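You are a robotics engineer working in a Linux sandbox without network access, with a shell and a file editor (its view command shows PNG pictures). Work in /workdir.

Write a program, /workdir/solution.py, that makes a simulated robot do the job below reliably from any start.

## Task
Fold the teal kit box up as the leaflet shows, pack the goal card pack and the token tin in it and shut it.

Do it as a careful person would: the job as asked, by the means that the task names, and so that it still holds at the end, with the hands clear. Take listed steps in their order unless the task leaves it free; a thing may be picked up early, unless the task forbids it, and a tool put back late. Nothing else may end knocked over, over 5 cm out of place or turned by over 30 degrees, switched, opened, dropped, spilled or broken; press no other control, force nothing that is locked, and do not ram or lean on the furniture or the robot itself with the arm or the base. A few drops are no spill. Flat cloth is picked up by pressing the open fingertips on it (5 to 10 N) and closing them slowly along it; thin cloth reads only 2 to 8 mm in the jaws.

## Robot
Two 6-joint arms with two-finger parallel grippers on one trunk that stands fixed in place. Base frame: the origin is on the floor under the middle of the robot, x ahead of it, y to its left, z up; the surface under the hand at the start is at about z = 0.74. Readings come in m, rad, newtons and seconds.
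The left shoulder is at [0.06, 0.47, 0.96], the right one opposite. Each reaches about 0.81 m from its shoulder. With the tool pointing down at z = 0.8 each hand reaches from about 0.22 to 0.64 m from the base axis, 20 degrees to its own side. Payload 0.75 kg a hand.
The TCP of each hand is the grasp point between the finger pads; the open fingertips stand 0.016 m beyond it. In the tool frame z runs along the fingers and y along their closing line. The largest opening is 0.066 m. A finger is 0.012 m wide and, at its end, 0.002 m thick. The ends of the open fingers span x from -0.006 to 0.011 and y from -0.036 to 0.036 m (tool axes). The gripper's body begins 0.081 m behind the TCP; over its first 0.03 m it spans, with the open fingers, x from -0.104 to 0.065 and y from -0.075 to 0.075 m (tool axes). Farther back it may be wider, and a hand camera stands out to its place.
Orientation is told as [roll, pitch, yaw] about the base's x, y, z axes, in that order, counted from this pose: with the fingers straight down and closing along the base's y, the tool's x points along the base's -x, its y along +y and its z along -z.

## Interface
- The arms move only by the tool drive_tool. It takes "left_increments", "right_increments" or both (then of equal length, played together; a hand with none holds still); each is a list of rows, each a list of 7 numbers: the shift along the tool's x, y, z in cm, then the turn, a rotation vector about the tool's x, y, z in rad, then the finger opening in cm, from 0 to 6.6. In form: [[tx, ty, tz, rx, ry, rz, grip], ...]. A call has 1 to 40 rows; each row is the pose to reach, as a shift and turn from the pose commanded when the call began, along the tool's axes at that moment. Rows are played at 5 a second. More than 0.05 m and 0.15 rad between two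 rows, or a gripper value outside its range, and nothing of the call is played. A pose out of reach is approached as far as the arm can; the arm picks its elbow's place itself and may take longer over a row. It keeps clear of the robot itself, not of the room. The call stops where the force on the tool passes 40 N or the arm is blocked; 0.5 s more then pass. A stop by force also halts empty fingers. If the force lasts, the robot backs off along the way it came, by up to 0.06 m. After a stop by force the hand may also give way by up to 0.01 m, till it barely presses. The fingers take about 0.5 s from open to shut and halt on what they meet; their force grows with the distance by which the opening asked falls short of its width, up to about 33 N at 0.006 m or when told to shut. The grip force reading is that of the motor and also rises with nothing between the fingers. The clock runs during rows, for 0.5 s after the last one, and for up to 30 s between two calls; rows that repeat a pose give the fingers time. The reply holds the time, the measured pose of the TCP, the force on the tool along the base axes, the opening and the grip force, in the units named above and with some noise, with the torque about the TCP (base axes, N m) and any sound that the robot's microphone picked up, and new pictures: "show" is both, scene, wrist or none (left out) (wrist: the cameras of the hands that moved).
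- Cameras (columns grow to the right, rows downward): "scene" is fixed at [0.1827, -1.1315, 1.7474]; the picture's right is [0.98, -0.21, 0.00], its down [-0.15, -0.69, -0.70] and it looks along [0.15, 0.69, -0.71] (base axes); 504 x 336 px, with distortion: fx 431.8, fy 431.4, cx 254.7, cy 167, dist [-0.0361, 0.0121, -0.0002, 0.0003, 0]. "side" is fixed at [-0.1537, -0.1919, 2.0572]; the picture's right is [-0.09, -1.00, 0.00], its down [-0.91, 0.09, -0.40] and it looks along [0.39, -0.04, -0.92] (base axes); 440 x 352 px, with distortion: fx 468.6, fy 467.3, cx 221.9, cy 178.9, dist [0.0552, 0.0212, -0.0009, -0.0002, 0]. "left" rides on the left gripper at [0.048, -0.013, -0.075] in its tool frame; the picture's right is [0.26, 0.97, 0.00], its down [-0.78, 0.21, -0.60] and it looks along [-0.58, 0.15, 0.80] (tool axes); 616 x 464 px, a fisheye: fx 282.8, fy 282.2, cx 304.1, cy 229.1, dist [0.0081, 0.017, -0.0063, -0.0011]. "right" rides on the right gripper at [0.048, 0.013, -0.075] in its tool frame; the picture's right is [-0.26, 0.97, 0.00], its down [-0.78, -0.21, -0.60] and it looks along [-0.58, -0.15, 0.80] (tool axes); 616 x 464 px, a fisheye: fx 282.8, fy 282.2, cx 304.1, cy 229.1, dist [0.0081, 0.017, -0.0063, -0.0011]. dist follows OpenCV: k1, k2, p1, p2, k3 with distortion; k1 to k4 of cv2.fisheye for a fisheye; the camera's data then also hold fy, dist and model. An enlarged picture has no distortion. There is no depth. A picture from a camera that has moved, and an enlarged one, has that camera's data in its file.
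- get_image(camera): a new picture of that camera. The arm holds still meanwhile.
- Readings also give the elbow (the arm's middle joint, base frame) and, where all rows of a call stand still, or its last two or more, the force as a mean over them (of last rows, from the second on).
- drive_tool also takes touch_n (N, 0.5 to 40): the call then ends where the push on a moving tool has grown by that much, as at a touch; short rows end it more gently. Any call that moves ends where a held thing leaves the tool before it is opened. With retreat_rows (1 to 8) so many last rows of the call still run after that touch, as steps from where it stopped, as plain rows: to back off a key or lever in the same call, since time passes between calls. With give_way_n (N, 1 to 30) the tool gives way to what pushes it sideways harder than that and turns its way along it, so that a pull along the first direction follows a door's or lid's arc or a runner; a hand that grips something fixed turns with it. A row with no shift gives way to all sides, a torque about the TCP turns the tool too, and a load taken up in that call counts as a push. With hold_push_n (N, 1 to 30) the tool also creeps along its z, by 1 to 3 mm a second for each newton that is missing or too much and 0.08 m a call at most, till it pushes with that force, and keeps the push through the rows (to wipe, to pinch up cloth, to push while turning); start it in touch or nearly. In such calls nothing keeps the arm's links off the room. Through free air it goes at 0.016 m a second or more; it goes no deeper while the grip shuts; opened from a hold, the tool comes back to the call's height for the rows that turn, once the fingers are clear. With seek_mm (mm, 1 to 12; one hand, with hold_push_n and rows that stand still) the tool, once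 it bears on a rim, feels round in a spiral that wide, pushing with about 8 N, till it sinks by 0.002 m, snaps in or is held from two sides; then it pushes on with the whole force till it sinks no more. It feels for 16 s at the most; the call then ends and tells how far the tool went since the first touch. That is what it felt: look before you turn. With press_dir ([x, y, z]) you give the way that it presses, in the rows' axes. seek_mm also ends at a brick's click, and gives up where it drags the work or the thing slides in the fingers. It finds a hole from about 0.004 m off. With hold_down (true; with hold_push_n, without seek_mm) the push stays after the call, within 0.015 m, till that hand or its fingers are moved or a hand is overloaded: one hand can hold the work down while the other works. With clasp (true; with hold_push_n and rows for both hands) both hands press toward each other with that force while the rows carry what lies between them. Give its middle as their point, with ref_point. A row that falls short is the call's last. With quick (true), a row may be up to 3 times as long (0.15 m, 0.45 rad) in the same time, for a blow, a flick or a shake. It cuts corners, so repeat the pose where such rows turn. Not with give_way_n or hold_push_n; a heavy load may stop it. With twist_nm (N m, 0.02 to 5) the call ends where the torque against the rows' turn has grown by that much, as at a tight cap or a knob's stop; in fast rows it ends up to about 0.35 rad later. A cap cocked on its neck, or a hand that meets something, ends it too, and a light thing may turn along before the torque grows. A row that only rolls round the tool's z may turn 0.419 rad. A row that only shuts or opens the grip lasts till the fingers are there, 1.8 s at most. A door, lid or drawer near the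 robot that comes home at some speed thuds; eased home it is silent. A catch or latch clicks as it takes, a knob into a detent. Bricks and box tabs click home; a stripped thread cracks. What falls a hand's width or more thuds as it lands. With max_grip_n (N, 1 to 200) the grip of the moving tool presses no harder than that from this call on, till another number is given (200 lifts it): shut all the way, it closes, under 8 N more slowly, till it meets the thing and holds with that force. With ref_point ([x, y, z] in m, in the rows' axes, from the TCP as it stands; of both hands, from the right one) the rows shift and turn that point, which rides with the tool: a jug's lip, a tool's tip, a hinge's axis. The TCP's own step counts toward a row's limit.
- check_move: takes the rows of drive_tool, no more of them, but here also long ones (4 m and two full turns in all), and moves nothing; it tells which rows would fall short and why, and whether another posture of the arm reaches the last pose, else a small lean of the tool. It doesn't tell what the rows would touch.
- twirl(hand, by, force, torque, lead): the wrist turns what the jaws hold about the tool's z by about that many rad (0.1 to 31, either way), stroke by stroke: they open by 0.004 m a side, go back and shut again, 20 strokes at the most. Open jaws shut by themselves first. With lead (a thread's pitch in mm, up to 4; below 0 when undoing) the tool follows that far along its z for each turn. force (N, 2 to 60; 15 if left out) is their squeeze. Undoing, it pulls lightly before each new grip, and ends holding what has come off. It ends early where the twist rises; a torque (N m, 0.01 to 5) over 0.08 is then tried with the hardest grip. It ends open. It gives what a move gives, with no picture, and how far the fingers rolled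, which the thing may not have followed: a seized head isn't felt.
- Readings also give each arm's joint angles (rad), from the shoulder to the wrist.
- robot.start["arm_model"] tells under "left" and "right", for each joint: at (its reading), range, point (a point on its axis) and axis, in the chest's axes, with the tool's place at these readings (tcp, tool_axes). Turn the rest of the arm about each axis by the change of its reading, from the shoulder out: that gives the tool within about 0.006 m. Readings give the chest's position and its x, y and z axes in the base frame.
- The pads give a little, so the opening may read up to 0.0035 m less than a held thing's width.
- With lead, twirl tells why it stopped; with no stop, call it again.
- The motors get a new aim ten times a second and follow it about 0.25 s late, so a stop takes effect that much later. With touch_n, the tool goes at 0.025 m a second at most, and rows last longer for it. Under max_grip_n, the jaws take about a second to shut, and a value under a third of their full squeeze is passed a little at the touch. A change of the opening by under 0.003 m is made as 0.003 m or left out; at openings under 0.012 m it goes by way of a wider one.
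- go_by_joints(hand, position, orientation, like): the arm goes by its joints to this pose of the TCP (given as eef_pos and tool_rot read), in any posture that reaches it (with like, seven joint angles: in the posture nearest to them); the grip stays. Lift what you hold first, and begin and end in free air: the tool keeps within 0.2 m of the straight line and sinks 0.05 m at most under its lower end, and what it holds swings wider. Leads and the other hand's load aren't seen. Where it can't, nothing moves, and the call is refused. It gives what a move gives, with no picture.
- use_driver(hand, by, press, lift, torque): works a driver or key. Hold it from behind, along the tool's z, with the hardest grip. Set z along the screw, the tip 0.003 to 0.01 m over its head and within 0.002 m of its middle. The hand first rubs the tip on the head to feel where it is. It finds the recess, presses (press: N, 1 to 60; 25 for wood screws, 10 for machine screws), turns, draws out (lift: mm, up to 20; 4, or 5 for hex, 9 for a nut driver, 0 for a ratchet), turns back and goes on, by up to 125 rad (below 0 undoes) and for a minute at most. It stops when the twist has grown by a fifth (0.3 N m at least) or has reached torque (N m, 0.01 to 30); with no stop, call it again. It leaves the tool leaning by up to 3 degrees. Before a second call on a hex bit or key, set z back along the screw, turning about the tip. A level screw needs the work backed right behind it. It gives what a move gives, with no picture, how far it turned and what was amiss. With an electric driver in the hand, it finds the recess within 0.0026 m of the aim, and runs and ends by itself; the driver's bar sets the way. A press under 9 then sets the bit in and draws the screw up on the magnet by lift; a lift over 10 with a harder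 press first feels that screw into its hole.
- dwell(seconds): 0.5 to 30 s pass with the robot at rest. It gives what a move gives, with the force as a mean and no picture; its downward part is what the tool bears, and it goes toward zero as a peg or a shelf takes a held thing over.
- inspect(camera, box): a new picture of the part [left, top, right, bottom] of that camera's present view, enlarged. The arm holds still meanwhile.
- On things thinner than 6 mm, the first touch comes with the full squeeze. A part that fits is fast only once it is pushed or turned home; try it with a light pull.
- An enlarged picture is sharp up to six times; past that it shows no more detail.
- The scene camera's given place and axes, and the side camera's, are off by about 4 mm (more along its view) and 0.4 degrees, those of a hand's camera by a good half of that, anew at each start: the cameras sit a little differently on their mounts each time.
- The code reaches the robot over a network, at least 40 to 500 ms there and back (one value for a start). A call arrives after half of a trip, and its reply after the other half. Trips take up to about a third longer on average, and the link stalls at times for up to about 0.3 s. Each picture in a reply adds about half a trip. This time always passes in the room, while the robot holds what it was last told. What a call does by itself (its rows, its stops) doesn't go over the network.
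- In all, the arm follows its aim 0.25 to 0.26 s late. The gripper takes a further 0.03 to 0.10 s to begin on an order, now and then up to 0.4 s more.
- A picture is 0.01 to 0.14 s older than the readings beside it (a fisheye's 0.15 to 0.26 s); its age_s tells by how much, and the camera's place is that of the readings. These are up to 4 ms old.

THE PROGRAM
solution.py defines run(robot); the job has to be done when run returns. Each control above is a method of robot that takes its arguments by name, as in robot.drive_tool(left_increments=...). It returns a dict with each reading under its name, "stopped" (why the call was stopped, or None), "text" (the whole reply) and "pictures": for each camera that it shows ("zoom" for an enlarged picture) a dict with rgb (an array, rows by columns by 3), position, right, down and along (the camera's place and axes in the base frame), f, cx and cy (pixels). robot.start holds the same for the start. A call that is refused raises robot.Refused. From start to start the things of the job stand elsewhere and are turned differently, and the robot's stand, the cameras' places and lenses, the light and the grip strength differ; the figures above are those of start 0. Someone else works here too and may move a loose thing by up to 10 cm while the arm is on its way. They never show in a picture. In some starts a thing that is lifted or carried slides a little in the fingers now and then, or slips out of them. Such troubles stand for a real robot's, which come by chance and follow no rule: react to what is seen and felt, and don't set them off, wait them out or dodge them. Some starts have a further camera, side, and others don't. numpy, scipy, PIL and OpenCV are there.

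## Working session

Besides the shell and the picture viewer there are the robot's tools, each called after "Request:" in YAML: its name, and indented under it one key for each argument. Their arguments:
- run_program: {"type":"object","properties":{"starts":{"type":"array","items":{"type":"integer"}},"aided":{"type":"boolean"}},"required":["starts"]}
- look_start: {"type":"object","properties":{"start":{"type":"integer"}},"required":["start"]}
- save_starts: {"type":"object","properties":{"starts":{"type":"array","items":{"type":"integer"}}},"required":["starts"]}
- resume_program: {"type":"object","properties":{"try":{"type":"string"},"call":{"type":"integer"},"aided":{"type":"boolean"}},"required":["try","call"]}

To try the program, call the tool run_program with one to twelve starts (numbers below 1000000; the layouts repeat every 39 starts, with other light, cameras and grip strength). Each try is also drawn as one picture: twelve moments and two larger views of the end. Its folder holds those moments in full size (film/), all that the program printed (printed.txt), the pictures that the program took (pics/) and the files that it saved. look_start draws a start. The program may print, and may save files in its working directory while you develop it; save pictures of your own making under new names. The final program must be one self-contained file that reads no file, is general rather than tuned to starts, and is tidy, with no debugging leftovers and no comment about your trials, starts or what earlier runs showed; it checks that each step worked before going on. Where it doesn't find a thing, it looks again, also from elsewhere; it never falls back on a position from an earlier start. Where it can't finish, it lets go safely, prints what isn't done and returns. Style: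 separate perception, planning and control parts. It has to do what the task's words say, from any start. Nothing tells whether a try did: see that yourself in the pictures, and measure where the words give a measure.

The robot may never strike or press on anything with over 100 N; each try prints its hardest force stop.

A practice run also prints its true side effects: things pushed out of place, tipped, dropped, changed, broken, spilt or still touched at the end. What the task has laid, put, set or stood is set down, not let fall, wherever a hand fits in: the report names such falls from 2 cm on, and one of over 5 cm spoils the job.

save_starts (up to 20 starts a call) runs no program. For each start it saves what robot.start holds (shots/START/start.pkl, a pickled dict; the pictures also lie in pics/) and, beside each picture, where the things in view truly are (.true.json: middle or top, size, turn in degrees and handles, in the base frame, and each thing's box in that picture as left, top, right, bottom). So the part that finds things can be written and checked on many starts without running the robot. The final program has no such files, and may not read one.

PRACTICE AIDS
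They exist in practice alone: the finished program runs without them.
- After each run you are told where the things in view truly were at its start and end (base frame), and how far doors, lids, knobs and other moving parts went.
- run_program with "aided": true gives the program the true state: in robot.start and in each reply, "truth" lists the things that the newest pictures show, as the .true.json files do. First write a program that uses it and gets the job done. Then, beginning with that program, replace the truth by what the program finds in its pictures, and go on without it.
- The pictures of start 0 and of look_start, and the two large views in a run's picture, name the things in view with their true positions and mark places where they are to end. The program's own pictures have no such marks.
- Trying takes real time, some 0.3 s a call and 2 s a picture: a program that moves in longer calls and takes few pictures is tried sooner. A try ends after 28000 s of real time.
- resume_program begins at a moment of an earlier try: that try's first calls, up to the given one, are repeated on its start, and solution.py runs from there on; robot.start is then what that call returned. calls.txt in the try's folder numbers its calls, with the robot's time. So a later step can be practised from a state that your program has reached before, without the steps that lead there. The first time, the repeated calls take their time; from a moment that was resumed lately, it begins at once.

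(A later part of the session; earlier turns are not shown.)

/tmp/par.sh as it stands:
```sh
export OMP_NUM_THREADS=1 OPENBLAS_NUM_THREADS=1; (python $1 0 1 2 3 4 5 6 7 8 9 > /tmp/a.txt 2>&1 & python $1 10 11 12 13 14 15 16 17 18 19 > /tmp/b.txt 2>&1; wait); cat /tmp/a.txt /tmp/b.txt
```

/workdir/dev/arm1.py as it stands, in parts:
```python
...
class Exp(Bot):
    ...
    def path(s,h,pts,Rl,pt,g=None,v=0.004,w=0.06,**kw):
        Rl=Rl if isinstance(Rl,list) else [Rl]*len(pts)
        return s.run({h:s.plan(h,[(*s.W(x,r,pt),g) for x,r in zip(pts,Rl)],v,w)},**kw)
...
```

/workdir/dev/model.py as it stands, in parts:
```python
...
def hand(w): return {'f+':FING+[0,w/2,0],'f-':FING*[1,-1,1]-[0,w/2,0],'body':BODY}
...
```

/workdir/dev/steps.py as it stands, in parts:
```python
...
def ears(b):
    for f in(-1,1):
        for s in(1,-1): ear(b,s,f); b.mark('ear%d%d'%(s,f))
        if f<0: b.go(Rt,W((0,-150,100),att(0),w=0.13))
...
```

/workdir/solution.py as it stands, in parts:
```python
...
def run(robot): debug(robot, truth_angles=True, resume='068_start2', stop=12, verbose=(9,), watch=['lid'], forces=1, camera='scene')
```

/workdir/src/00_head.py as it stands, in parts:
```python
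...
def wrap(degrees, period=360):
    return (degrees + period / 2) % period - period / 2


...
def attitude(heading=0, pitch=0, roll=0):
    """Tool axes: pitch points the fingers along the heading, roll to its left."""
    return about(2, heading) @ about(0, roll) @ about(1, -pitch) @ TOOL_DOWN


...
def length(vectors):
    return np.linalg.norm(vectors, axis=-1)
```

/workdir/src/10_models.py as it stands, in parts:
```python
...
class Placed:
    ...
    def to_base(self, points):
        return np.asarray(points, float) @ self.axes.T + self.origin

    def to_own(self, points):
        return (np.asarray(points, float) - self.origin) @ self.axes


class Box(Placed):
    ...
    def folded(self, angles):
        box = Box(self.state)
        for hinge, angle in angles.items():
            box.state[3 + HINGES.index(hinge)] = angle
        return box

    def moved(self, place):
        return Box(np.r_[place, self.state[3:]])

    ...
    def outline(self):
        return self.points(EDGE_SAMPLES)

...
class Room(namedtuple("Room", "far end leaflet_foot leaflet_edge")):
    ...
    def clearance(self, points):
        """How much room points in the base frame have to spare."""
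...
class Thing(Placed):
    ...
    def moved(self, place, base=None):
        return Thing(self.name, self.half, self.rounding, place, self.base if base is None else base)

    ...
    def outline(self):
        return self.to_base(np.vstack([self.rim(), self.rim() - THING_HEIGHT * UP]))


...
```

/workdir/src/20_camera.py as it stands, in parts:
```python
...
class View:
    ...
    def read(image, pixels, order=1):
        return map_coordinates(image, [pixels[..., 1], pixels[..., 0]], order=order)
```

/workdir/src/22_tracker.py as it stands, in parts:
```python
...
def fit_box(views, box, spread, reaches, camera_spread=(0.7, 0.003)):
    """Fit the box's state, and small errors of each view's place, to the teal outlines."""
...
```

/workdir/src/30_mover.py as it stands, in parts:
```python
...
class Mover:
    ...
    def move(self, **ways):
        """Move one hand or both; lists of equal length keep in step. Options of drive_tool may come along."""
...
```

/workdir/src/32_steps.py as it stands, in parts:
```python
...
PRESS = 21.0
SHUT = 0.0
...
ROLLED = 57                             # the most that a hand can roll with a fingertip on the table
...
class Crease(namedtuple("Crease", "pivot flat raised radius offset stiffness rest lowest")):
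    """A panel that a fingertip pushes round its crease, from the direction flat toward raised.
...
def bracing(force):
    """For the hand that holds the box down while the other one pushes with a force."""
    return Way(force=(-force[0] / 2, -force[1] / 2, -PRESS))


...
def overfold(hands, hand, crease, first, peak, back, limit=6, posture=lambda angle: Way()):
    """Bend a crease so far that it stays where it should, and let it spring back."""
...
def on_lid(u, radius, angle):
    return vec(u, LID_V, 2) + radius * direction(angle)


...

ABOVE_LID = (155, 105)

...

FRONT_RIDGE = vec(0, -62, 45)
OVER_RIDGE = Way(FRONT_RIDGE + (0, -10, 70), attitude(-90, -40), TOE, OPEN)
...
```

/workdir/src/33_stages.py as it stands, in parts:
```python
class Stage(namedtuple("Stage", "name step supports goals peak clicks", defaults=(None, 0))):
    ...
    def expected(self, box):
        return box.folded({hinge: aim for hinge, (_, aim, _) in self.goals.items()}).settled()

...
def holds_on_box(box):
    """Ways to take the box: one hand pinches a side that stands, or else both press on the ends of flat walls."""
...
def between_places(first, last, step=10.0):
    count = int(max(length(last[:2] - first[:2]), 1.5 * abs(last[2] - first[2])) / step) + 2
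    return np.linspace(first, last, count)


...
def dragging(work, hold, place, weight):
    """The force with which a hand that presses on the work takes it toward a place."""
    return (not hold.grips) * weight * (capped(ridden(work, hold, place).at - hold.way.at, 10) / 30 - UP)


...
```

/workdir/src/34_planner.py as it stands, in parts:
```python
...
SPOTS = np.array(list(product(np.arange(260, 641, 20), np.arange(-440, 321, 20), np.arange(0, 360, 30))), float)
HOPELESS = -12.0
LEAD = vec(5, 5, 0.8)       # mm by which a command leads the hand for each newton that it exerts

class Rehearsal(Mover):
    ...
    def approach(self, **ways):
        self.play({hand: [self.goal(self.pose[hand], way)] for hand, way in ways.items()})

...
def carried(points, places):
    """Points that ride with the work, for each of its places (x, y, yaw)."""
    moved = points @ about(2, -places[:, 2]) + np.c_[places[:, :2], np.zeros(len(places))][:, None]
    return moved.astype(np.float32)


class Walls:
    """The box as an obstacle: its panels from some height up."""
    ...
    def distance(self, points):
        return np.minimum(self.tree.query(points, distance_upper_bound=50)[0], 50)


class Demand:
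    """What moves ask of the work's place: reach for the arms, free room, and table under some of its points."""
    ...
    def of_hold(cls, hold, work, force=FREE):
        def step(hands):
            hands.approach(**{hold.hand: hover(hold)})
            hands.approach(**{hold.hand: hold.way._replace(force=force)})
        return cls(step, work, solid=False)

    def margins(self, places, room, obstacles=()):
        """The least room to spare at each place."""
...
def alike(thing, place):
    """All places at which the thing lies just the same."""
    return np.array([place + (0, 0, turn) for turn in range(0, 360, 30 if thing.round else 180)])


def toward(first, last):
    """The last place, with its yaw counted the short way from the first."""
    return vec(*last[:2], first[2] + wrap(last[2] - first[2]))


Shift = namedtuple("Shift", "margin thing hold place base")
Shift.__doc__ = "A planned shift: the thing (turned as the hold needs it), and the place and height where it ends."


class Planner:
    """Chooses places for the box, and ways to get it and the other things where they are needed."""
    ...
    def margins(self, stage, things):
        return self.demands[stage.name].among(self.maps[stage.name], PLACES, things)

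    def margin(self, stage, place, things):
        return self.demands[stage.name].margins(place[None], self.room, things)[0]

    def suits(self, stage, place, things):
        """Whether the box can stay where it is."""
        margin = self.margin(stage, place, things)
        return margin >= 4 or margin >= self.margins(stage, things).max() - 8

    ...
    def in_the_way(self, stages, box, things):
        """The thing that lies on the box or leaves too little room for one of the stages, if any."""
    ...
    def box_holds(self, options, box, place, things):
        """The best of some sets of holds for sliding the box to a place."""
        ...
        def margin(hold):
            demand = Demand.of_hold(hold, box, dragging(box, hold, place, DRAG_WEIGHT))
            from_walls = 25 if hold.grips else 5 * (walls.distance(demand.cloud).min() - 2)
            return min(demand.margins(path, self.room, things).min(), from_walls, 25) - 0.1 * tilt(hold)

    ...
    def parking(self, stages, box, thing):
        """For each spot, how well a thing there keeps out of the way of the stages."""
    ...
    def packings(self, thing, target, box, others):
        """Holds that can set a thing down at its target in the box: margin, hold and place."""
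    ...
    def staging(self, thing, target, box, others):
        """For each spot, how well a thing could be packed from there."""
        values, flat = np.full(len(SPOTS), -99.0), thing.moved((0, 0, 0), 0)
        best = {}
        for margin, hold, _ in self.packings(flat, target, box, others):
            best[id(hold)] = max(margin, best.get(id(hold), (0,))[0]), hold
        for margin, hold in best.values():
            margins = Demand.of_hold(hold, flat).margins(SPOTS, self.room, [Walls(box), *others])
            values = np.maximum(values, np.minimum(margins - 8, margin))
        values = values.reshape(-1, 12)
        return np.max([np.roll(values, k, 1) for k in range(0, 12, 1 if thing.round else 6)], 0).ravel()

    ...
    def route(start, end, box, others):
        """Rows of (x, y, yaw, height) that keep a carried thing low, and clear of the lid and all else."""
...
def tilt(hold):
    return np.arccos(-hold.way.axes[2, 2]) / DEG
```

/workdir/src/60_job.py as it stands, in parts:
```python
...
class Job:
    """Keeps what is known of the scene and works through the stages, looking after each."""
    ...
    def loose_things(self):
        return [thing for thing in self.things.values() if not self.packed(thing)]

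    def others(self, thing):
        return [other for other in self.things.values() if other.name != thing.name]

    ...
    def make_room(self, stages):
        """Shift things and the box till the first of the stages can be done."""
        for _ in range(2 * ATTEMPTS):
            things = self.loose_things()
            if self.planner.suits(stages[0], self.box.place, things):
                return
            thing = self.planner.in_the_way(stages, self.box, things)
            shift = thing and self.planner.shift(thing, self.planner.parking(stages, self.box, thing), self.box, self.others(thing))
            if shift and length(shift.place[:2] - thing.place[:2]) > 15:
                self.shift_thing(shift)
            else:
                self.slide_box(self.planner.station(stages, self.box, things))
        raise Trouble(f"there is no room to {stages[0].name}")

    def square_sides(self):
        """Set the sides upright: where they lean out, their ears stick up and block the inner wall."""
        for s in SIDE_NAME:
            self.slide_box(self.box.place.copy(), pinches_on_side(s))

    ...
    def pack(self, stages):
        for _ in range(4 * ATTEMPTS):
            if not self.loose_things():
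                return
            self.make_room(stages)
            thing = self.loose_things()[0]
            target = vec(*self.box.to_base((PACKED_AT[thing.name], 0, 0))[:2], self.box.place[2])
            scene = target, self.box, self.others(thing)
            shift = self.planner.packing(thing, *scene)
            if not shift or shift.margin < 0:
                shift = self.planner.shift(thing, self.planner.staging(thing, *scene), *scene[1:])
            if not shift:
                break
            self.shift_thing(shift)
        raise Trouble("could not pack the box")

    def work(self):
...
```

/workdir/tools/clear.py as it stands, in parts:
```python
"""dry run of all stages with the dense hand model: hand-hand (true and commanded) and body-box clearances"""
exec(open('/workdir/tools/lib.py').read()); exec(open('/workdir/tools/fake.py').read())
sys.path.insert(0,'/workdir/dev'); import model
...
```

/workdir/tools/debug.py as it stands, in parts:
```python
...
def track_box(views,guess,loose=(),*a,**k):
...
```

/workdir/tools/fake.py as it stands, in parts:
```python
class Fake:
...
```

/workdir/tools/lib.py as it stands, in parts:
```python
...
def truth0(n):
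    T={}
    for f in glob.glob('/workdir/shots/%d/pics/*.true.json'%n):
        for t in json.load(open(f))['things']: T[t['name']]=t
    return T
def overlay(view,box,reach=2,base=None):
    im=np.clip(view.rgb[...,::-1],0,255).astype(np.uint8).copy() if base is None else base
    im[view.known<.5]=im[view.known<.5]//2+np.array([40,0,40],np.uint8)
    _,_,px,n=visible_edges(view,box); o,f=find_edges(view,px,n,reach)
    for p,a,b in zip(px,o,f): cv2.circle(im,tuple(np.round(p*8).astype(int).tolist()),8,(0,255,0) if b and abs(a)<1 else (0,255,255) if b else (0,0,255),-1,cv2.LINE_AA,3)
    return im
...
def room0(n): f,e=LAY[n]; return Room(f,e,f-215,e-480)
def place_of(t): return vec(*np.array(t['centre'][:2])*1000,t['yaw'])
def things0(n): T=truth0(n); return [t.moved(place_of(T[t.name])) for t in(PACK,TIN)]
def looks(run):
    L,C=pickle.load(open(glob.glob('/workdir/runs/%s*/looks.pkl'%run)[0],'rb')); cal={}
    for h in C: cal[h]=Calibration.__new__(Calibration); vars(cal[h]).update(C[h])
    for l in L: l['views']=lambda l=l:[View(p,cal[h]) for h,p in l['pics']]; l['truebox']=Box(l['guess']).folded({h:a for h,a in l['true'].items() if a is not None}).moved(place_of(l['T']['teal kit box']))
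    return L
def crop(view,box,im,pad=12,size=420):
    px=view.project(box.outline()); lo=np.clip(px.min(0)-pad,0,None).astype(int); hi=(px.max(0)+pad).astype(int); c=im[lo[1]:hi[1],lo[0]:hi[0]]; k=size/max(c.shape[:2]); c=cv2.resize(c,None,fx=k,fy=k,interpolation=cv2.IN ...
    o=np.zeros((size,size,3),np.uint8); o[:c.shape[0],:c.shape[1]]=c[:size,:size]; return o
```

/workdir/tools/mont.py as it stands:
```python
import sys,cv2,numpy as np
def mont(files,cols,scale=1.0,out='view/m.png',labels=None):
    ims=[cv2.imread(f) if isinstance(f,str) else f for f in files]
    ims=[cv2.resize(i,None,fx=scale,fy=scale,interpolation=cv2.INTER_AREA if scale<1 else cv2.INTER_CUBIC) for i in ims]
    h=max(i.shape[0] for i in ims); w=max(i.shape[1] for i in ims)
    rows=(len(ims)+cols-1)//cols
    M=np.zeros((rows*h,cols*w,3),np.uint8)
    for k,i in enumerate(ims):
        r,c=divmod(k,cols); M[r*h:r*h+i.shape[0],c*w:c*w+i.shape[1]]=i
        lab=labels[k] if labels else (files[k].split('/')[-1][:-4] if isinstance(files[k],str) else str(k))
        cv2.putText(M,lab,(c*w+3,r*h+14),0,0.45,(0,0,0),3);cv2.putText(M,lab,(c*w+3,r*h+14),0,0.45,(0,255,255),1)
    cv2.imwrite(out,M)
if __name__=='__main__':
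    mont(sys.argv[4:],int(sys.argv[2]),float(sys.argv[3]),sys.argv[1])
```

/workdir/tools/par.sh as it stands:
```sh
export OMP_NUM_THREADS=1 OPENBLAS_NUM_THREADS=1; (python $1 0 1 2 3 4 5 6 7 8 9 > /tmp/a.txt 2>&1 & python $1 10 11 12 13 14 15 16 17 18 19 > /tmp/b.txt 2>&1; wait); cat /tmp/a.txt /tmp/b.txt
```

```bash
cd /workdir; python3 - <<'E'
import sys; sys.path.insert(0,'/workdir/tools'); from sub import sub
f='src/32_steps.py'
s=open(f).read()
a=s.index('ABOVE_LID ='); b=s.index('FRONT_RIDGE =')
new='''ABOVE_LID = Way((0, 155, 105), attitude(0, 0, 32), TIP, SHUT)


def hold_lid(hands):
    """Press the lid flat; the box tips up, and the hand passes between its back ears."""
    hands.go(RIGHT, Way(on_lid(0, 61, 40), step=12), *[Way(on_lid(0, 61, a), step=6) for a in (28, 14, 0)],
             Way(force=-PRESS * UP))


def free_lid(hands):
    hands.go(RIGHT, Way(force=FREE), *[Way(on_lid(0, 61, a), step=7) for a in (14, 28, 45)], ABOVE_LID._replace(step=12))


def fold_wing(hands, s, peak):
    def posture(angle):
        """The upper finger comes down once the wing has passed it, which leaves room for the other hand."""
        grip = np.interp(angle, (80, 110), (56, 40))
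        return Way(point=(3, grip / 2 + 2, 4), grip=grip)

    name, v = SIDE_NAME[s] + " wing", 218
    hands.approach(left=Way((126 * s, v + 50, 140), attitude(-22 * s, 0, -ROLLED), (3, 30, 4), 56), right=ABOVE_LID)
    hands.go(LEFT, Way((128 * s, v + 50, 55), step=15), Way((124 * s, v + 30, 35), step=10), Way((110 * s, v, 11), step=8))
    hold_lid(hands)
    crease = Crease((WING_U * s, v, MID), (s, 0, 0), UP, 27, 9.35, 3.4, hands.work[name], 11)
    overfold(hands, LEFT, crease, 35, peak, 95, 6, posture)
    hands.move(left=[Way((100 * s, v, 60), step=6), Way((100 * s, v + 30, 130))], right=[bracing(FREE)])
    free_lid(hands)


def fold_flap(hands, peak):
    u = 46
    hands.approach(left=Way((u, 320, 130), attitude(0, 0, -ROLLED), (3, 34, 15), OPEN), right=ABOVE_LID)
    hands.go(LEFT, Way((u, 330, 45), step=15), Way((u, 274, 10), step=8))
    hold_lid(hands)
    overfold(hands, LEFT, Crease((u, FLAP_V, MID), (0, 1, 0), UP, 26, 2.35, 3.2, hands.work["flap"], 2), 35, peak, 60)
    hands.move(left=[Way((u, 285, 45), step=6), Way((u, 300, 130))], right=[bracing(FREE)])
    free_lid(hands)


'''
open(f,'w').write(s[:a]+new+s[b:])
E
python3 tools/clear.py 0 11 | cut -c1-250; cat tools/dry.py tools/track.py tools/lib.py; cat src/26_scene.py
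```

```text
11 turn in the flap [ 334. -144.    6.] 33s {}
import sys,os,runpy; sys.path.insert(0,'/workdir/dev')
from arm0 import *
n=int(sys.argv[1]); st=pickle.load(open('/workdir/shots/%d/start.pkl'%n,'rb'))
tr={}
for c in('scene','side','left','right'):
    for t in json.load(open('/workdir/shots/%d/pics/000_%s.true.json'%(n,c)))['things']: tr[t['name']]=t
for k in('left side','right side','left back ear','right back ear','left front ear','right front ear','front wall','wall top','inner wall','back wall','lid','lid flap','left lid wing','right lid wing'): tr.setdefault('teal kit box '+k,dict(name='teal kit box '+k,now=0.))
st['truth']=list(tr.values())
class Fake:
    class Refused(Exception): pass
    def __init__(s):
        s.start=st; s.kin={h:Kin(st['arm_model'][h],np.array([0,0,.96])) for h in('left','right')}; s.t=st['t']; s.n=0
        s.q={h:np.array(st[h+'_joint angles'])[JI] for h in s.kin}; s.w={h:.066 for h in s.kin}
    def rep(s,pics={}):
        s.n+=1; r=dict(t=s.t,stopped=None,text='',pictures=pics,truth=st['truth'])
        for h in s.kin:
            p,R=s.kin[h].fk(s.q[h]); q=np.zeros(7); q[JI]=s.q[h]
            r.update({h+'_eef_pos':p.tolist(),h+'_tool_rot':rpy_of(R).tolist(),h+'_joint angles':q.tolist(),h+'_width':max(s.w[h],float(os.environ.get('W',0.06))),h+'_finger_force':0,h+'_force':[0,0,0]})
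        return r
    def go_by_joints(s,hand,position,orientation,like=None):
        s.q[hand]=s.kin[hand].ik(np.array(position),rot_of(orientation),s.q[hand] if like is None else np.array(like)[JI]); s.t+=2; return s.rep()
    def drive_tool(s,**k):
        for h in s.kin:
            rows=k.get(h+'_increments')
            if not rows: continue
            assert len(rows)<=40; p0,R0_=s.kin[h].fk(s.q[h]); pp,RR=p0,R0_
            for r in rows:
                p=p0+R0_@np.array(r[:3])/100; R=R0_@rv(r[3:6]); assert np.linalg.norm(p-pp)<=.05 and np.linalg.norm(logr(RR.T@R))<=.15,('step',h,np.linalg.norm(p-pp),np.linalg.norm(logr(RR.T@R))); pp,RR=p,R
                s.q[h]=s.kin[h].ik(p,R,s.q[h]); s.w[h]=r[6]/100; assert 0<=r[6]<=6.6001
            T=len(rows)/5+.5
        s.t+=T; return s.rep()
    def dwell(s,seconds): s.t+=seconds; return s.rep()
    def get_image(s,camera): return s.rep({camera:st['pictures'][camera]})
    def inspect(s,camera,box): return s.rep({'zoom':st['pictures'][camera]})
if len(sys.argv)>2:
    S=pickle.load(open('/workdir/dev/state.pkl','rb')); t=[k for k in S if S[k]['resumed']==sys.argv[2]][-1]; st['t']=t; st['truth']=[dict(v) for v in S[t]['T'].values()]+[v for k,v in tr.items() if k.replace('teal kit box ','') not in S[t]['T']]
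    K={h:Kin(st['arm_model'][h],np.array([0,0,.96])) for h in('left','right')}
    for h in K: q=np.zeros(7); q[JI]=K[h].ik(*S[t]['cmd'][h],S[t]['qd'][h]); st[h+'_joint angles']=q.tolist()
os.makedirs('/tmp/dry',exist_ok=True); os.chdir('/tmp/dry'); f=Fake(); out=sys.stdout
runpy.run_path('/workdir/solution.py')['run'](f); print('dry ok',f.n,'calls',round(f.t),'s',file=out)
"""offline tracker check: track.py run [run...]"""
exec(open('/workdir/tools/lib.py').read())
for r in sys.argv[1:]:
  for i,l in enumerate(looks(r)):
    if not l['loose'] and not os.environ.get('ALL'): continue
    t=time.time(); f=track_box(l['views'](),Box(l['guess']),l['loose']); b=f.box; T=l['true']
    print(r,i,b.place-l['truebox'].place,*['%s=%d/%s(n%d s%.1f)'%(h,b[h],T[h] if T[h] is None else round(T[h]),f.matched[NAMES.index(h)],f.spread[3+HINGES.index(h)]) for h in HINGES if h in l['loose'] or T[h] is not None and abs(T[h]-b[h])>5],'%.1fs'%(time.time()-t))
import glob,sys,pickle,json,os,time
for _f in sorted(glob.glob('/workdir/src/[0-8]*.py')): exec(compile(open(_f).read(),_f,'exec'))
np.set_printoptions(precision=1,suppress=True,linewidth=190)
sys.path.insert(0,'/workdir/tools')
from mont import mont
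def start(n): return pickle.load(open('/workdir/shots/%d/start.pkl'%n,'rb'))
def truth0(n):
    T={}
    for f in glob.glob('/workdir/shots/%d/pics/*.true.json'%n):
        for t in json.load(open(f))['things']: T[t['name']]=t
    return T
def overlay(view,box,reach=2,base=None):
    im=np.clip(view.rgb[...,::-1],0,255).astype(np.uint8).copy() if base is None else base
    im[view.known<.5]=im[view.known<.5]//2+np.array([40,0,40],np.uint8)
    _,_,px,n=visible_edges(view,box); o,f=find_edges(view,px,n,reach)
    for p,a,b in zip(px,o,f): cv2.circle(im,tuple(np.round(p*8).astype(int).tolist()),8,(0,255,0) if b and abs(a)<1 else (0,255,255) if b else (0,0,255),-1,cv2.LINE_AA,3)
    return im
LAY=[(640,225),(650,245),(645,225),(670,280),(600,280),(590,285),(705,210),(700,180),(595,290),(595,345),(600,280),(690,220),(730,270),(650,210),(645,340),(650,275),(595,335),(700,220),(700,140),(645,335)]
def room0(n): f,e=LAY[n]; return Room(f,e,f-215,e-480)
def place_of(t): return vec(*np.array(t['centre'][:2])*1000,t['yaw'])
def things0(n): T=truth0(n); return [t.moved(place_of(T[t.name])) for t in(PACK,TIN)]
def looks(run):
    L,C=pickle.load(open(glob.glob('/workdir/runs/%s*/looks.pkl'%run)[0],'rb')); cal={}
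    for h in C: cal[h]=Calibration.__new__(Calibration); vars(cal[h]).update(C[h])
    for l in L: l['views']=lambda l=l:[View(p,cal[h]) for h,p in l['pics']]; l['truebox']=Box(l['guess']).folded({h:a for h,a in l['true'].items() if a is not None}).moved(place_of(l['T']['teal kit box']))
    return L
def crop(view,box,im,pad=12,size=420):
    px=view.project(box.outline()); lo=np.clip(px.min(0)-pad,0,None).astype(int); hi=(px.max(0)+pad).astype(int); c=im[lo[1]:hi[1],lo[0]:hi[0]]; k=size/max(c.shape[:2]); c=cv2.resize(c,None,fx=k,fy=k,interpolation=cv2.INTER_CUBIC)
    o=np.zeros((size,size,3),np.uint8); o[:c.shape[0],:c.shape[1]]=c[:size,:size]; return o
def plane(xs, ys, height=0.0):
    x, y = np.meshgrid(xs, ys, indexing="ij")
    return np.dstack([x, y, np.full(x.shape, TABLE + height)])


def colours(view, points):
    """The colours at points in the base frame; NaN where the camera doesn't see them."""
    pixels = view.project(points)
    rgb = np.stack([view.read(view.rgb[..., k], pixels) for k in range(3)], -1) + 1
    return np.where(view.read(view.known, pixels)[..., None] > 0.99, rgb, np.nan)


def wood_colour(views, blank):
    """The table's colour round the blank."""
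    points = plane(*[np.arange(-150, 151, 6) + c for c in blank.place[:2]])
    rgb = np.vstack([colours(view, points).reshape(-1, 3) for view in views])
    return np.median(rgb[rgb[:, 0] > rgb[:, 1]], 0)


def find_room(views, blank):
    """Find where the wooden top gives way to the pale wall and to the leaflet."""
    xs, ys = np.arange(220, 820, 3.0), np.arange(-500, 460, 3.0)
    votes = 0
    for view in views:
        rgb = colours(view, plane(xs, ys)) / view.wood
        teal = rgb[..., 1] > 1.6 * rgb[..., 0]
        votes = votes + np.where(np.isnan(rgb[..., 0]) | teal, 0, np.where(rgb[..., 2] > 1.25 * rgb[..., 0], -1, 1))
    wood = np.sign(votes) + 0.05

    def border(steps, profile):
        return steps[np.cumsum(profile).argmax()] + 1.5 * np.sign(steps[1] - steps[0])

    def band(steps, low, high):
        return (steps > low) & (steps < high)

    middle = blank.place[1]
    far = border(xs, wood[:, band(ys, middle - 10, middle + 120)].mean(1))
    left, right = ys > middle, ys < middle + 50
    end = border(ys[left], wood[band(xs, far - 70, far - 15)].mean(0)[left])
    edge = border(ys[right][::-1], wood[band(xs, far - 190, far - 90)].mean(0)[right][::-1])
    foot = border(xs, wood[:, band(ys, edge - 110, edge - 15)].mean(1))
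    return Room(far, end, foot, edge)


def thing_colour(view, thing):
    """How much each pixel looks like the tin's yellow top or the orange pack, from 0 to 1."""
    red, green, blue = np.moveaxis((view.rgb + 1) / view.wood, -1, 0)
    if thing.round:
        like = np.minimum((0.86 - blue / green) / 0.16, (green / red - 0.9) / 0.08)
        like = np.minimum(like, (1.6 - green / red) / 0.15)
    else:
        like = (0.9 - green / red) / 0.16
    like = np.clip(np.minimum(like, (view.rgb[..., 0] - 35) / 20), 0, 1).astype(np.float32)
    return cv2.morphologyEx(like, cv2.MORPH_CLOSE, np.ones((7, 7), np.uint8))


def spot_thing(views, maps, thing, xs, ys):
    """The place in a region at which the pictures show the most of the thing's colour."""
    points = plane(xs, ys, thing.base + THING_HEIGHT)
    pixels = [view.project(points) for view in views]
    seen = sum(view.read(view.known, p) for view, p in zip(views, pixels))
    colour = sum(view.read(view.known * like, p) for view, like, p in zip(views, maps, pixels))
    share = cv2.GaussianBlur(colour, (0, 0), 4) / (cv2.GaussianBlur(seen, (0, 0), 4) + 0.25)
    return points.reshape(-1, 3)[share.argmax(), :2]


def rim_agreement(view, like, thing, places, width, box):
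    """For each place, the sum of the colour steps across the thing's outline, and the weight of what is in view."""
    inner, outer = (thing.rim(inset + 3 * thing.round) for inset in (width, -width))
    facing = outer - inner if thing.round else np.sign(inner) * (np.abs(inner / (*(thing.half - width), np.inf)) > 0.999)
    inner, outer, facing = (points @ about(2, -places[:, 2]) for points in (inner, outer, facing))
    shift = np.c_[places[:, :2], np.full(len(places), TABLE)][:, None]
    if not thing.round:
        shift = shift - THING_HEIGHT * UP * (((view.place - inner - shift) * facing).sum(-1, keepdims=True) > 0)
    inner, outer = inner + shift, outer + shift
    middle = inner[len(inner) // 2]
    clear = ~hidden(middle, -1, view.place, *box.frames())
    inner, outer = view.project(inner), view.project(outer)
    weight = view.read(view.known, inner) * view.read(view.known, outer) * clear
    return (weight * (view.read(like, inner) - view.read(like, outer))).sum(1), weight.sum(1)


def find_thing(views, thing, box, room, near=None):
    """Find a thing on the table or in the box, or only near its last place; None if it isn't clearly seen."""
    maps = [thing_colour(view, thing) for view in views]
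    if near:
        xs, ys = (np.arange(-near, near + 1, 3.0) + c for c in thing.place[:2])
    else:
        xs, ys = np.arange(170, room.far, 3.0), np.arange(-560, room.end, 3.0)
    place = vec(*spot_thing(views, maps, thing, xs, ys), 0)
    on_box = thing.moved(place, 0).distance(box.points()).min() < -1
    thing = thing.moved(place, CARD * on_box)
    for step, reach, turn, count, width in ((6, 6, 15, 6, 6), (2, 3, 4, 3, 4), (0.7, 3, 1.3, 3, 3)):
        shifts = np.arange(-reach, reach + 1) * step
        turns = [0] if thing.round else np.arange(-count, count + 1) * turn
        places = place + np.array(list(product(shifts, shifts, turns)))
        steps, weights = np.sum([rim_agreement(view, like, thing, places, width, box)
                                 for view, like in zip(views, maps)], 0)
        best = (steps - 0.4 * weights).argmax()
        place = places[best]
    return thing.moved(place) if steps[best] > 0.55 * weights[best] and weights[best] > 28 else None
```

```bash
cd /workdir; python3 - <<'E'
import sys; sys.path.insert(0,'/workdir/tools'); from sub import sub
sub('src/60_job.py','''            things = self.loose_things()
            if self.planner.suits(stages[0], self.box.place, things):
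                return
            thing = self.planner.in_the_way(stages, self.box, things)
            shift = thing and self.planner.shift(thing, self.planner.parking(stages, self.box, thing), self.box, self.others(thing))
            if shift and length(shift.place[:2] - thing.place[:2]) > 15:
                self.shift_thing(shift)
            else:''','''            things = self.loose_things()
            if self.planner.margin(stages[0], self.box.place, things) >= ENOUGH:
                return
            thing = self.planner.in_the_way(stages, self.box, things)
            shift = thing and self.planner.shift(thing, self.planner.parking(stages, self.box, thing), self.box, self.others(thing))
            if shift and length(shift.place[:2] - thing.place[:2]) > 15:
                self.shift_thing(shift)
            elif self.planner.suits(stages[0], self.box.place, things):
                return
            else:''')
sub('src/34_planner.py','HOPELESS = -12.0\n','ENOUGH, HOPELESS = 4.0, -12.0     # room to spare\n')
sub('src/34_planner.py','return margin >= 4 or margin >= self.margins(stage, things).max() - 8','return margin >= min(ENOUGH, self.margins(stage, things).max() - 8) and margin > HOPELESS')
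E
cat > tools/flow.py <<'E'
"""planner flow with ideal execution"""
exec(open('/workdir/tools/lib.py').read()); exec(open('/workdir/tools/fake.py').read())
I=lambda a:' '.join('%d'%round(x) for x in a)
for n in map(int,sys.argv[1:]):
    J=Job(Fake(n)); J.room=room0(n); P=J.planner=Planner(J.room); J.box=Box(place_of(truth0(n)['teal kit box'])); J.things={t.name:t for t in things0(n)}; out=[]; t0=time.time(); rng=np.random.default_rng(n)
    def slide_box(place,options=None):
        sw=carried(J.box.moved((0,0,0)).outline()[::2],between_places(J.box.place,place,10)[1:]); d=min([J.room.clearance(sw).min()+12]+[t.distance(sw).min() for t in J.loose_things()])
        holds=P.box_holds(options or holds_on_box(J.box),J.box,place,J.loose_things()); m=min(Demand.of_hold(h,J.box,dragging(J.box,h,place,DRAG_WEIGHT)).margins(between_places(J.box.place,place,20),J.room,J.loose_things()).min() for h in holds)
        out.append('>'+('(sw%d)'%d if d<5 else '')+('(h%d)'%m if m<2 else '')); J.box=J.box.moved(place+rng.normal(0,1,3)*(2,2,.7))
    def shift_thing(x):
        out.append('[%s%s%s%d%s]'%(x.thing.name[0],x.hold.hand[0],'g' if x.hold.grips else 'p',x.margin,'' if x.base else ' '+I(x.place[:2]-x.thing.place[:2]))); J.things[x.thing.name]=x.thing.moved(x.place,x.base)
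    J.slide_box,J.shift_thing=slide_box,shift_thing
    try:
        for i,st in enumerate(STAGES):
            if st.goals:
                J.make_room(STAGES[i:]); m=P.margin(st,J.box.place,J.loose_things())
                if st.step is lock_front: J.square_sides()
                out.append(' %d%s'%(i,':m%d'%m if m<8 else '')); J.box=st.expected(J.box)
            else: out.append(' pack'); J.pack(STAGES[i:])
    except Trouble as e: out.append('FAIL '+str(e))
    print(n,''.join(out),'%.0fs'%(time.time()-t0),flush=True)
E
bash tools/par.sh tools/flow.py | cut -c1-330
```

```text
0 > 0> 1> 2:m7 3> 4 5> 6> 7>(h-1)>(h-2)> 8>(h-4) 9> 10 11 12 pack>[grg16][tlg12] 14 2s
1 > 0> 1>(h-7) 2 3> 4 5> 6> 7>>> 8>(sw0) 9> 10 11 12 pack[grp12 -35 23][grg19][tlg4] 14 4s
2 > 0> 1> 2 3:m5> 4> 5> 6> 7>>> 8> 9> 10 11 12 pack>[grg7][trg6] 14 3s
3 [glp10 87 21]> 0> 1> 2 3> 4 5> 6> 7>>> 8>(sw-5) 9> 10 11 12 pack[grp10 -60 20][glg18][tlg1] 14 5s
4 [tlp-3 104 -5][grp-6 78 118]> 0> 1> 2> 3> 4:m5 5:m5> 6>(h-11) 7>>> 8:m7> 9> 10 11> 12 pack[grp1 -60 -80][grg11][tlp3 -40 20][tlg3] 14 6s
5 [trg-7 -143 -372][glp-9 55 202]> 0> 1>(h-5) 2>(h-4) 3:m4> 4:m5 5> 6>(h0) 7>>> 8:m0>(sw-2) 9> 10 11> 12 pack[glp2 -100 20][glp12 20 0][glg9][trg19] 14 7s
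6 > 0 1> 2 3> 4> 5> 6> 7>> 8> 9> 10 11 12 pack>[grp12 -84 -50][grg19][tlg4] 14 4s
7 > 0 1> 2 3> 4> 5> 6> 7>> 8>(sw4) 9> 10 11 12 pack>[grp12 -69 -53][grg18][tlg4] 14 4s
8 [tlg-6 77 27][glp-11 64 75]> 0> 1>(h0) 2> 3:m0> 4> 5> 6> 7>>> 8:m-1> 9> 10 11> 12 pack[glp0 -60 0][glg9][tlp1 -80 0][tlg8] 14 6s
9 [tlp-3 103 -100][glp-2 22 -60]> 0:m5> 1> 2> 3:m0> 4> 5> 6:m3>(h-4) 7:m6>>> 8:m-8>(sw2) 9:m5> 10 11> 12 pack[glp-1 -60 60][glg9][tlp0 -40 0][tlg1] 14 6s
10 [glp-11 -84 -116]> 0>(h0) 1>(h0) 2>(h0)>(sw1) 3:m-1> 4:m7 5:m7> 6>(h-4) 7>>> 8:m3> 9> 10 11> 12 pack[grp12 -100 -20][grg18][tlg1] 14 5s
11 > 0 1> 2 3> 4 5> 6> 7>> 8> 9> 10 11 12 pack>[grp13 -58 -1][grg18][tlg3] 14 4s
12 > 0 1> 2 3 4> 5> 6> 7>> 8> 9> 10 11 12 pack>[glg13][trg6] 14 2s
13 > 0> 1> 2> 3> 4 5>(sw0)> 6> 7>>> 8>(sw4) 9> 10 11 12 pack>[glg4][trg18] 14 3s
14 >(h-11) 0> 1> 2 3:m5>(sw0) 4 5>(sw-2) 6> 7>>> 8:m3> 9> 10 11 12 pack[glp12 -5 -21][glg18][tlg3] 14 4s
15 [grp3 54 -70]> 0:m5>(sw0) 1> 2:m1 3> 4 5[tlg-1 83 -153]> 6> 7>>> 8> 9> 10 11 12 pack[grp-1 -60 0][grp11 0 60][grg17][tlg13 -20 40][tlg3] 14 8s
16 [glp-1 55 -100][tlp-2 60 -89]> 0> 1> 2> 3:m1> 4> 5> 6> 7>>> 8:m-8> 9> 10 11> 12 pack[glp-2 -60 60][grg5][tlp0 -40 60][tlg5] 14 6s
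17 > 0 1> 2 3> 4 5> 6 7>>> 8> 9> 10 11 12 pack>[grg12][trp12 -29 -34][trg12] 14 4s
18 > 0 1> 2 3> 4 5> 6 7>(h-9)> 8> 9> 10 11 12 pack>[grp13 -21 -18][grg15][trg17] 14 4s
19 > 0:m7> 1>(h-5) 2:m6 3:m6> 4> 5> 6:m3>(h-2) 7>(h-4)>(h-7)> 8:m7>(h-4) 9> 10 11 12 pack[glp13 -22 17][glg4][tlp13 -18 3][tlg14 0 0][tlg14 0 0][tlg14 0 0][tlg14 0 0][tlg14 0 0][tlg14 0 0][tlg14 0 0][tlg14 0 0][tlg14 0 0][tlg14 0 0][tlg14 0 0][tlg14 0 0][tlg14 0 0]FAIL could not pack the box 32s
```

```bash
cd /workdir; cat > /tmp/d.py <<'E'
import sys; sys.argv=['x','19']; exec(open('/workdir/tools/flow.py').read())
t=J.things[TIN.name]; box=J.box; o=J.others(t); target=vec(*box.to_base((PACKED_AT[t.name],0,0))[:2],box.place[2]); print(J.room,box.place,t.place,box.to_own(t.origin))
starts=alike(t,t.place)
for margin,hold,place in P.packings(t,target,box,o):
    d=Demand.of_hold(hold,t); ms=d.margins(starts,P.room,[Walls(box),*o])
    print(hold.hand,round(tilt(hold)),round(margin),place[2].round(),[(round(s[2]),round(m),round(d.margins(P.route(s,toward(s,place),box,o)[:,:3],P.room).min())) for s,m in zip(starts,ms) if m>-5])
E
python3 /tmp/d.py | cut -c1-200 | tail -20
```

```text
left 0 7 120.0 []
left 0 6 240.0 []
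left 0 27 270.0 []
left 0 6 300.0 []
left 15 21 90.0 [(210, -2, -37), (330, -2, -37)]
left 15 2 240.0 [(210, -2, -2), (330, -2, -37)]
left 15 2 270.0 [(210, -2, -2), (330, -2, -37)]
left 15 2 300.0 [(210, -2, -9), (330, -2, -37)]
right 15 51 270.0 []
right 0 7 60.0 []
right 0 7 90.0 []
right 0 7 120.0 []
right 0 6 240.0 []
right 0 27 270.0 []
right 0 6 300.0 []
right 15 41 90.0 []
right 15 2 240.0 []
right 15 2 270.0 []
right 15 2 300.0 []
right 28 35 90.0 []
```

```bash
cd /workdir; python3 /tmp/d.py | cut -c1-200 | sed -n 2,8p; grep -n "tin\|pack" runs/068_start12/out.txt runs/067_start0/out.txt | cut -c1-170
```

```text
Room(far=645, end=335, leaflet_foot=430, leaflet_edge=-145) [317.6 -32.3  -0.4] [560. 200.  90.] [240.9 233.9   0. ]
left 15 18 270.0 [(90, 27, -37), (120, 19, -37), (150, -2, -37), (390, -2, -37)]
left 0 7 60.0 []
left 0 7 90.0 []
left 0 7 120.0 []
left 0 6 240.0 []
left 0 27 270.0 []
runs/068_start12/out.txt:68:13 pack the box
runs/068_start12/out.txt:71:  goal card pack left grip p27 (615 154 205)>(374 6 174) m18
runs/068_start12/out.txt:74:  token tin right grip p27 (616 -94 300)>(311 10 294) m7
runs/067_start0/out.txt:79:13 pack the box
runs/067_start0/out.txt:82:  goal card pack right grip p27 (550 -120 -78)>(363 -9 0) m17
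runs/067_start0/out.txt:89:  token tin left grip p27 (523 23 240)>(297 -9 240) m3
```

```bash
cd /workdir; python3 - <<'E'
import sys; sys.path.insert(0,'/workdir/tools'); from sub import sub
sub('src/34_planner.py','''        values, flat = np.full(len(SPOTS), -99.0), thing.moved((0, 0, 0), 0)
        best = {}
        for margin, hold, _ in self.packings(flat, target, box, others):
            best[id(hold)] = max(margin, best.get(id(hold), (0,))[0]), hold
        for margin, hold in best.values():
            margins = Demand.of_hold(hold, flat).margins(SPOTS, self.room, [Walls(box), *others])
            values = np.maximum(values, np.minimum(margins - 8, margin))
''','''        values, flat, at_spots = np.full(len(SPOTS), -99.0), thing.moved((0, 0, 0), 0), {}
        for margin, hold, place in list(self.packings(flat, target, box, others)):
            if id(hold) not in at_spots:
                at_spots[id(hold)] = Demand.of_hold(hold, flat).margins(SPOTS, self.room, [Walls(box), *others])
            turns = np.abs(wrap(SPOTS[:, 2] - place[2]))
            values = np.maximum(values, np.minimum(at_spots[id(hold)] - 8, margin) - 99 * (turns > 95))
''')
sub('src/34_planner.py','''Shift = namedtuple("Shift", "margin thing hold place base")
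Shift.__doc__ = "A planned shift: the thing (turned as the hold needs it), and the place and height where it ends."
''','''class Shift(namedtuple("Shift", "margin thing hold place base")):
    """A planned shift: the thing (turned as the hold needs it), and the place and height where it ends."""

    def matters(self):
        change = self.place - self.thing.place
        return length(change[:2]) > 15 or (abs(change[2]) > 15 and not self.thing.round)
''')
sub('src/60_job.py','if shift and length(shift.place[:2] - thing.place[:2]) > 15:','if shift and shift.matters():')
sub('src/60_job.py','''                shift = self.planner.shift(thing, self.planner.staging(thing, *scene), *scene[1:])
''','''                nearer = self.planner.shift(thing, self.planner.staging(thing, *scene), *scene[1:])
                shift = nearer if nearer and nearer.matters() else shift
''')
sub('tools/flow.py',"d=min([J.room.clearance(sw).min()+12]+[t.distance(sw).min() for t in J.loose_things()])","d=min([99]+[t.distance(sw).min() for t in J.loose_things()]); dr=J.room.clearance(sw).min()+12")
sub('tools/flow.py',"('(sw%d)'%d if d<5 else '')","('(sw%d)'%d if d<3 else '')+('(RM%d)'%dr if dr<8 else '')")
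E
bash tools/par.sh tools/flow.py | cut -c1-330 | grep "RM\|FAIL\|^19\|^15\|^5 "
```

```text
5 [trg-7 -143 -372][glp-9 55 202]> 0> 1>(h-5) 2>(h-4) 3:m4> 4:m5 5> 6>(h0) 7>>> 8:m0>(sw-2) 9> 10 11> 12 pack[glp2 -100 20][glp12 20 0][glg9][trg19] 14 7s
15 [grp3 54 -70]> 0:m5>(sw0) 1> 2:m1 3> 4 5[tlg-1 83 -153]> 6> 7>>> 8> 9> 10 11 12 pack[grp-1 -60 0][grp11 0 60][grg17][tlg13 -40 40][tlg3] 14 8s
19 > 0:m7> 1>(h-5) 2:m6 3:m6> 4> 5> 6:m3>(h-2) 7>(h-4)>(h-7)> 8:m7>(h-4) 9> 10 11 12 pack[glp13 -22 17][glg4][tlp12 -78 23][tlg1] 14 6s
```

```bash
cd /workdir; cat > tools/track.py <<'E'
"""offline tracker check: track.py run [run...]; prints only the errors"""
exec(open('/workdir/tools/lib.py').read())
SHORT={'front wall':'fw','wall top':'wt','inner wall':'iw','back wall':'bw','lid':'lid','flap':'flap','far side':'Fs','near side':'Ns','far front ear':'Ffe','near front ear':'Nfe','far back ear':'Fbe','near back ear':'Nbe','far wing':'Fw','near wing':'Nw'}
for r in sys.argv[1:]:
  out=[]
  for i,l in enumerate(looks(r)):
    if not l['loose'] and not os.environ.get('ALL'): continue
    f=track_box(l['views'](),Box(l['guess']),l['loose']); b=f.box; T=l['true']; d=b.place-l['truebox'].place
    bad=['%s%s=%d/%d'%('*'*(h in l['loose']),SHORT[h],b[h],T[h]) for h in HINGES if T[h] is not None and abs(T[h]-b[h])>float(os.environ.get('TOL',4.5))]
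    if bad or abs(d).max()>7: out.append('%d:%s%s'%(i,d.round() if abs(d).max()>7 else '',' '.join(bad)))
  print(r,' | '.join(out),flush=True)
E
export OMP_NUM_THREADS=1; (python3 tools/track.py 067_start0 068_start12 072_start2 > /tmp/a.txt & python3 tools/track.py 068_start1/ 068_start2 064_start0 >/tmp/b.txt 2>&1; wait); cat /tmp/a.txt /tmp/b.txt
```

```text
067_start0 2:fw=84/89 | 4:fw=84/89 | 10:fw=84/89 *lid=84/94 *flap=133/84
068_start12 5:Nbe=4/-7 | 7:[-7.  4.  0.] | 11:[-7.  5.  0.] | 12:[-7.  4.  0.] | 17:*wt=54/88 *iw=34/91 | 19:fw=83/89 | 22:fw=84/89 | 28:fw=84/89
072_start2 
Traceback (most recent call last):
  File "/workdir/tools/track.py", line 6, in <module>
    for i,l in enumerate(looks(r)):
                         ~~~~~^^^
  File "<string>", line 23, in looks
IndexError: list index out of range
```

```bash
cd /workdir; sed -i "s#glob.glob('/workdir/runs/%s\*/looks.pkl'%run)\[0\]#(glob.glob('/workdir/runs/%s/looks.pkl'%run) or glob.glob('/workdir/runs/%s*/looks.pkl'%run))[0]#" tools/lib.py; export OMP_NUM_THREADS=1; python3 tools/track.py 068_start1 068_start2 064_start0; cat > /tmp/v.py <<'E'
exec(open('/workdir/tools/lib.py').read())
rows=[]
for r,i in (('067_start0',10),('068_start12',17),('068_start12',-1)):
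    l=looks(r)[i]; V=l['views'](); b=fit_box(V,l['truebox'],np.r_[20,20,8,np.full(len(HINGES),.3)],(6,4,3,2)).box
    rows.append(np.hstack([crop(v,b.folded({}) ,overlay(v,b),size=330) for v in V]))
cv2.imwrite('/tmp/m.png',np.vstack(rows))
E
python3 /tmp/v.py
```

```text
068_start1 4:Nbe=1/-8 | 19:*wt=95/85 | 27:*Fw=55/48
068_start2 5:Nbe=1/-8 | 20:*wt=95/79 *iw=91/99 | 23:fw=84/89 | 24:fw=84/89
064_start0 2:*wt=28/34 *iw=80/74 *Ffe=93/81 Ns=71/80 *Nfe=99/81
```

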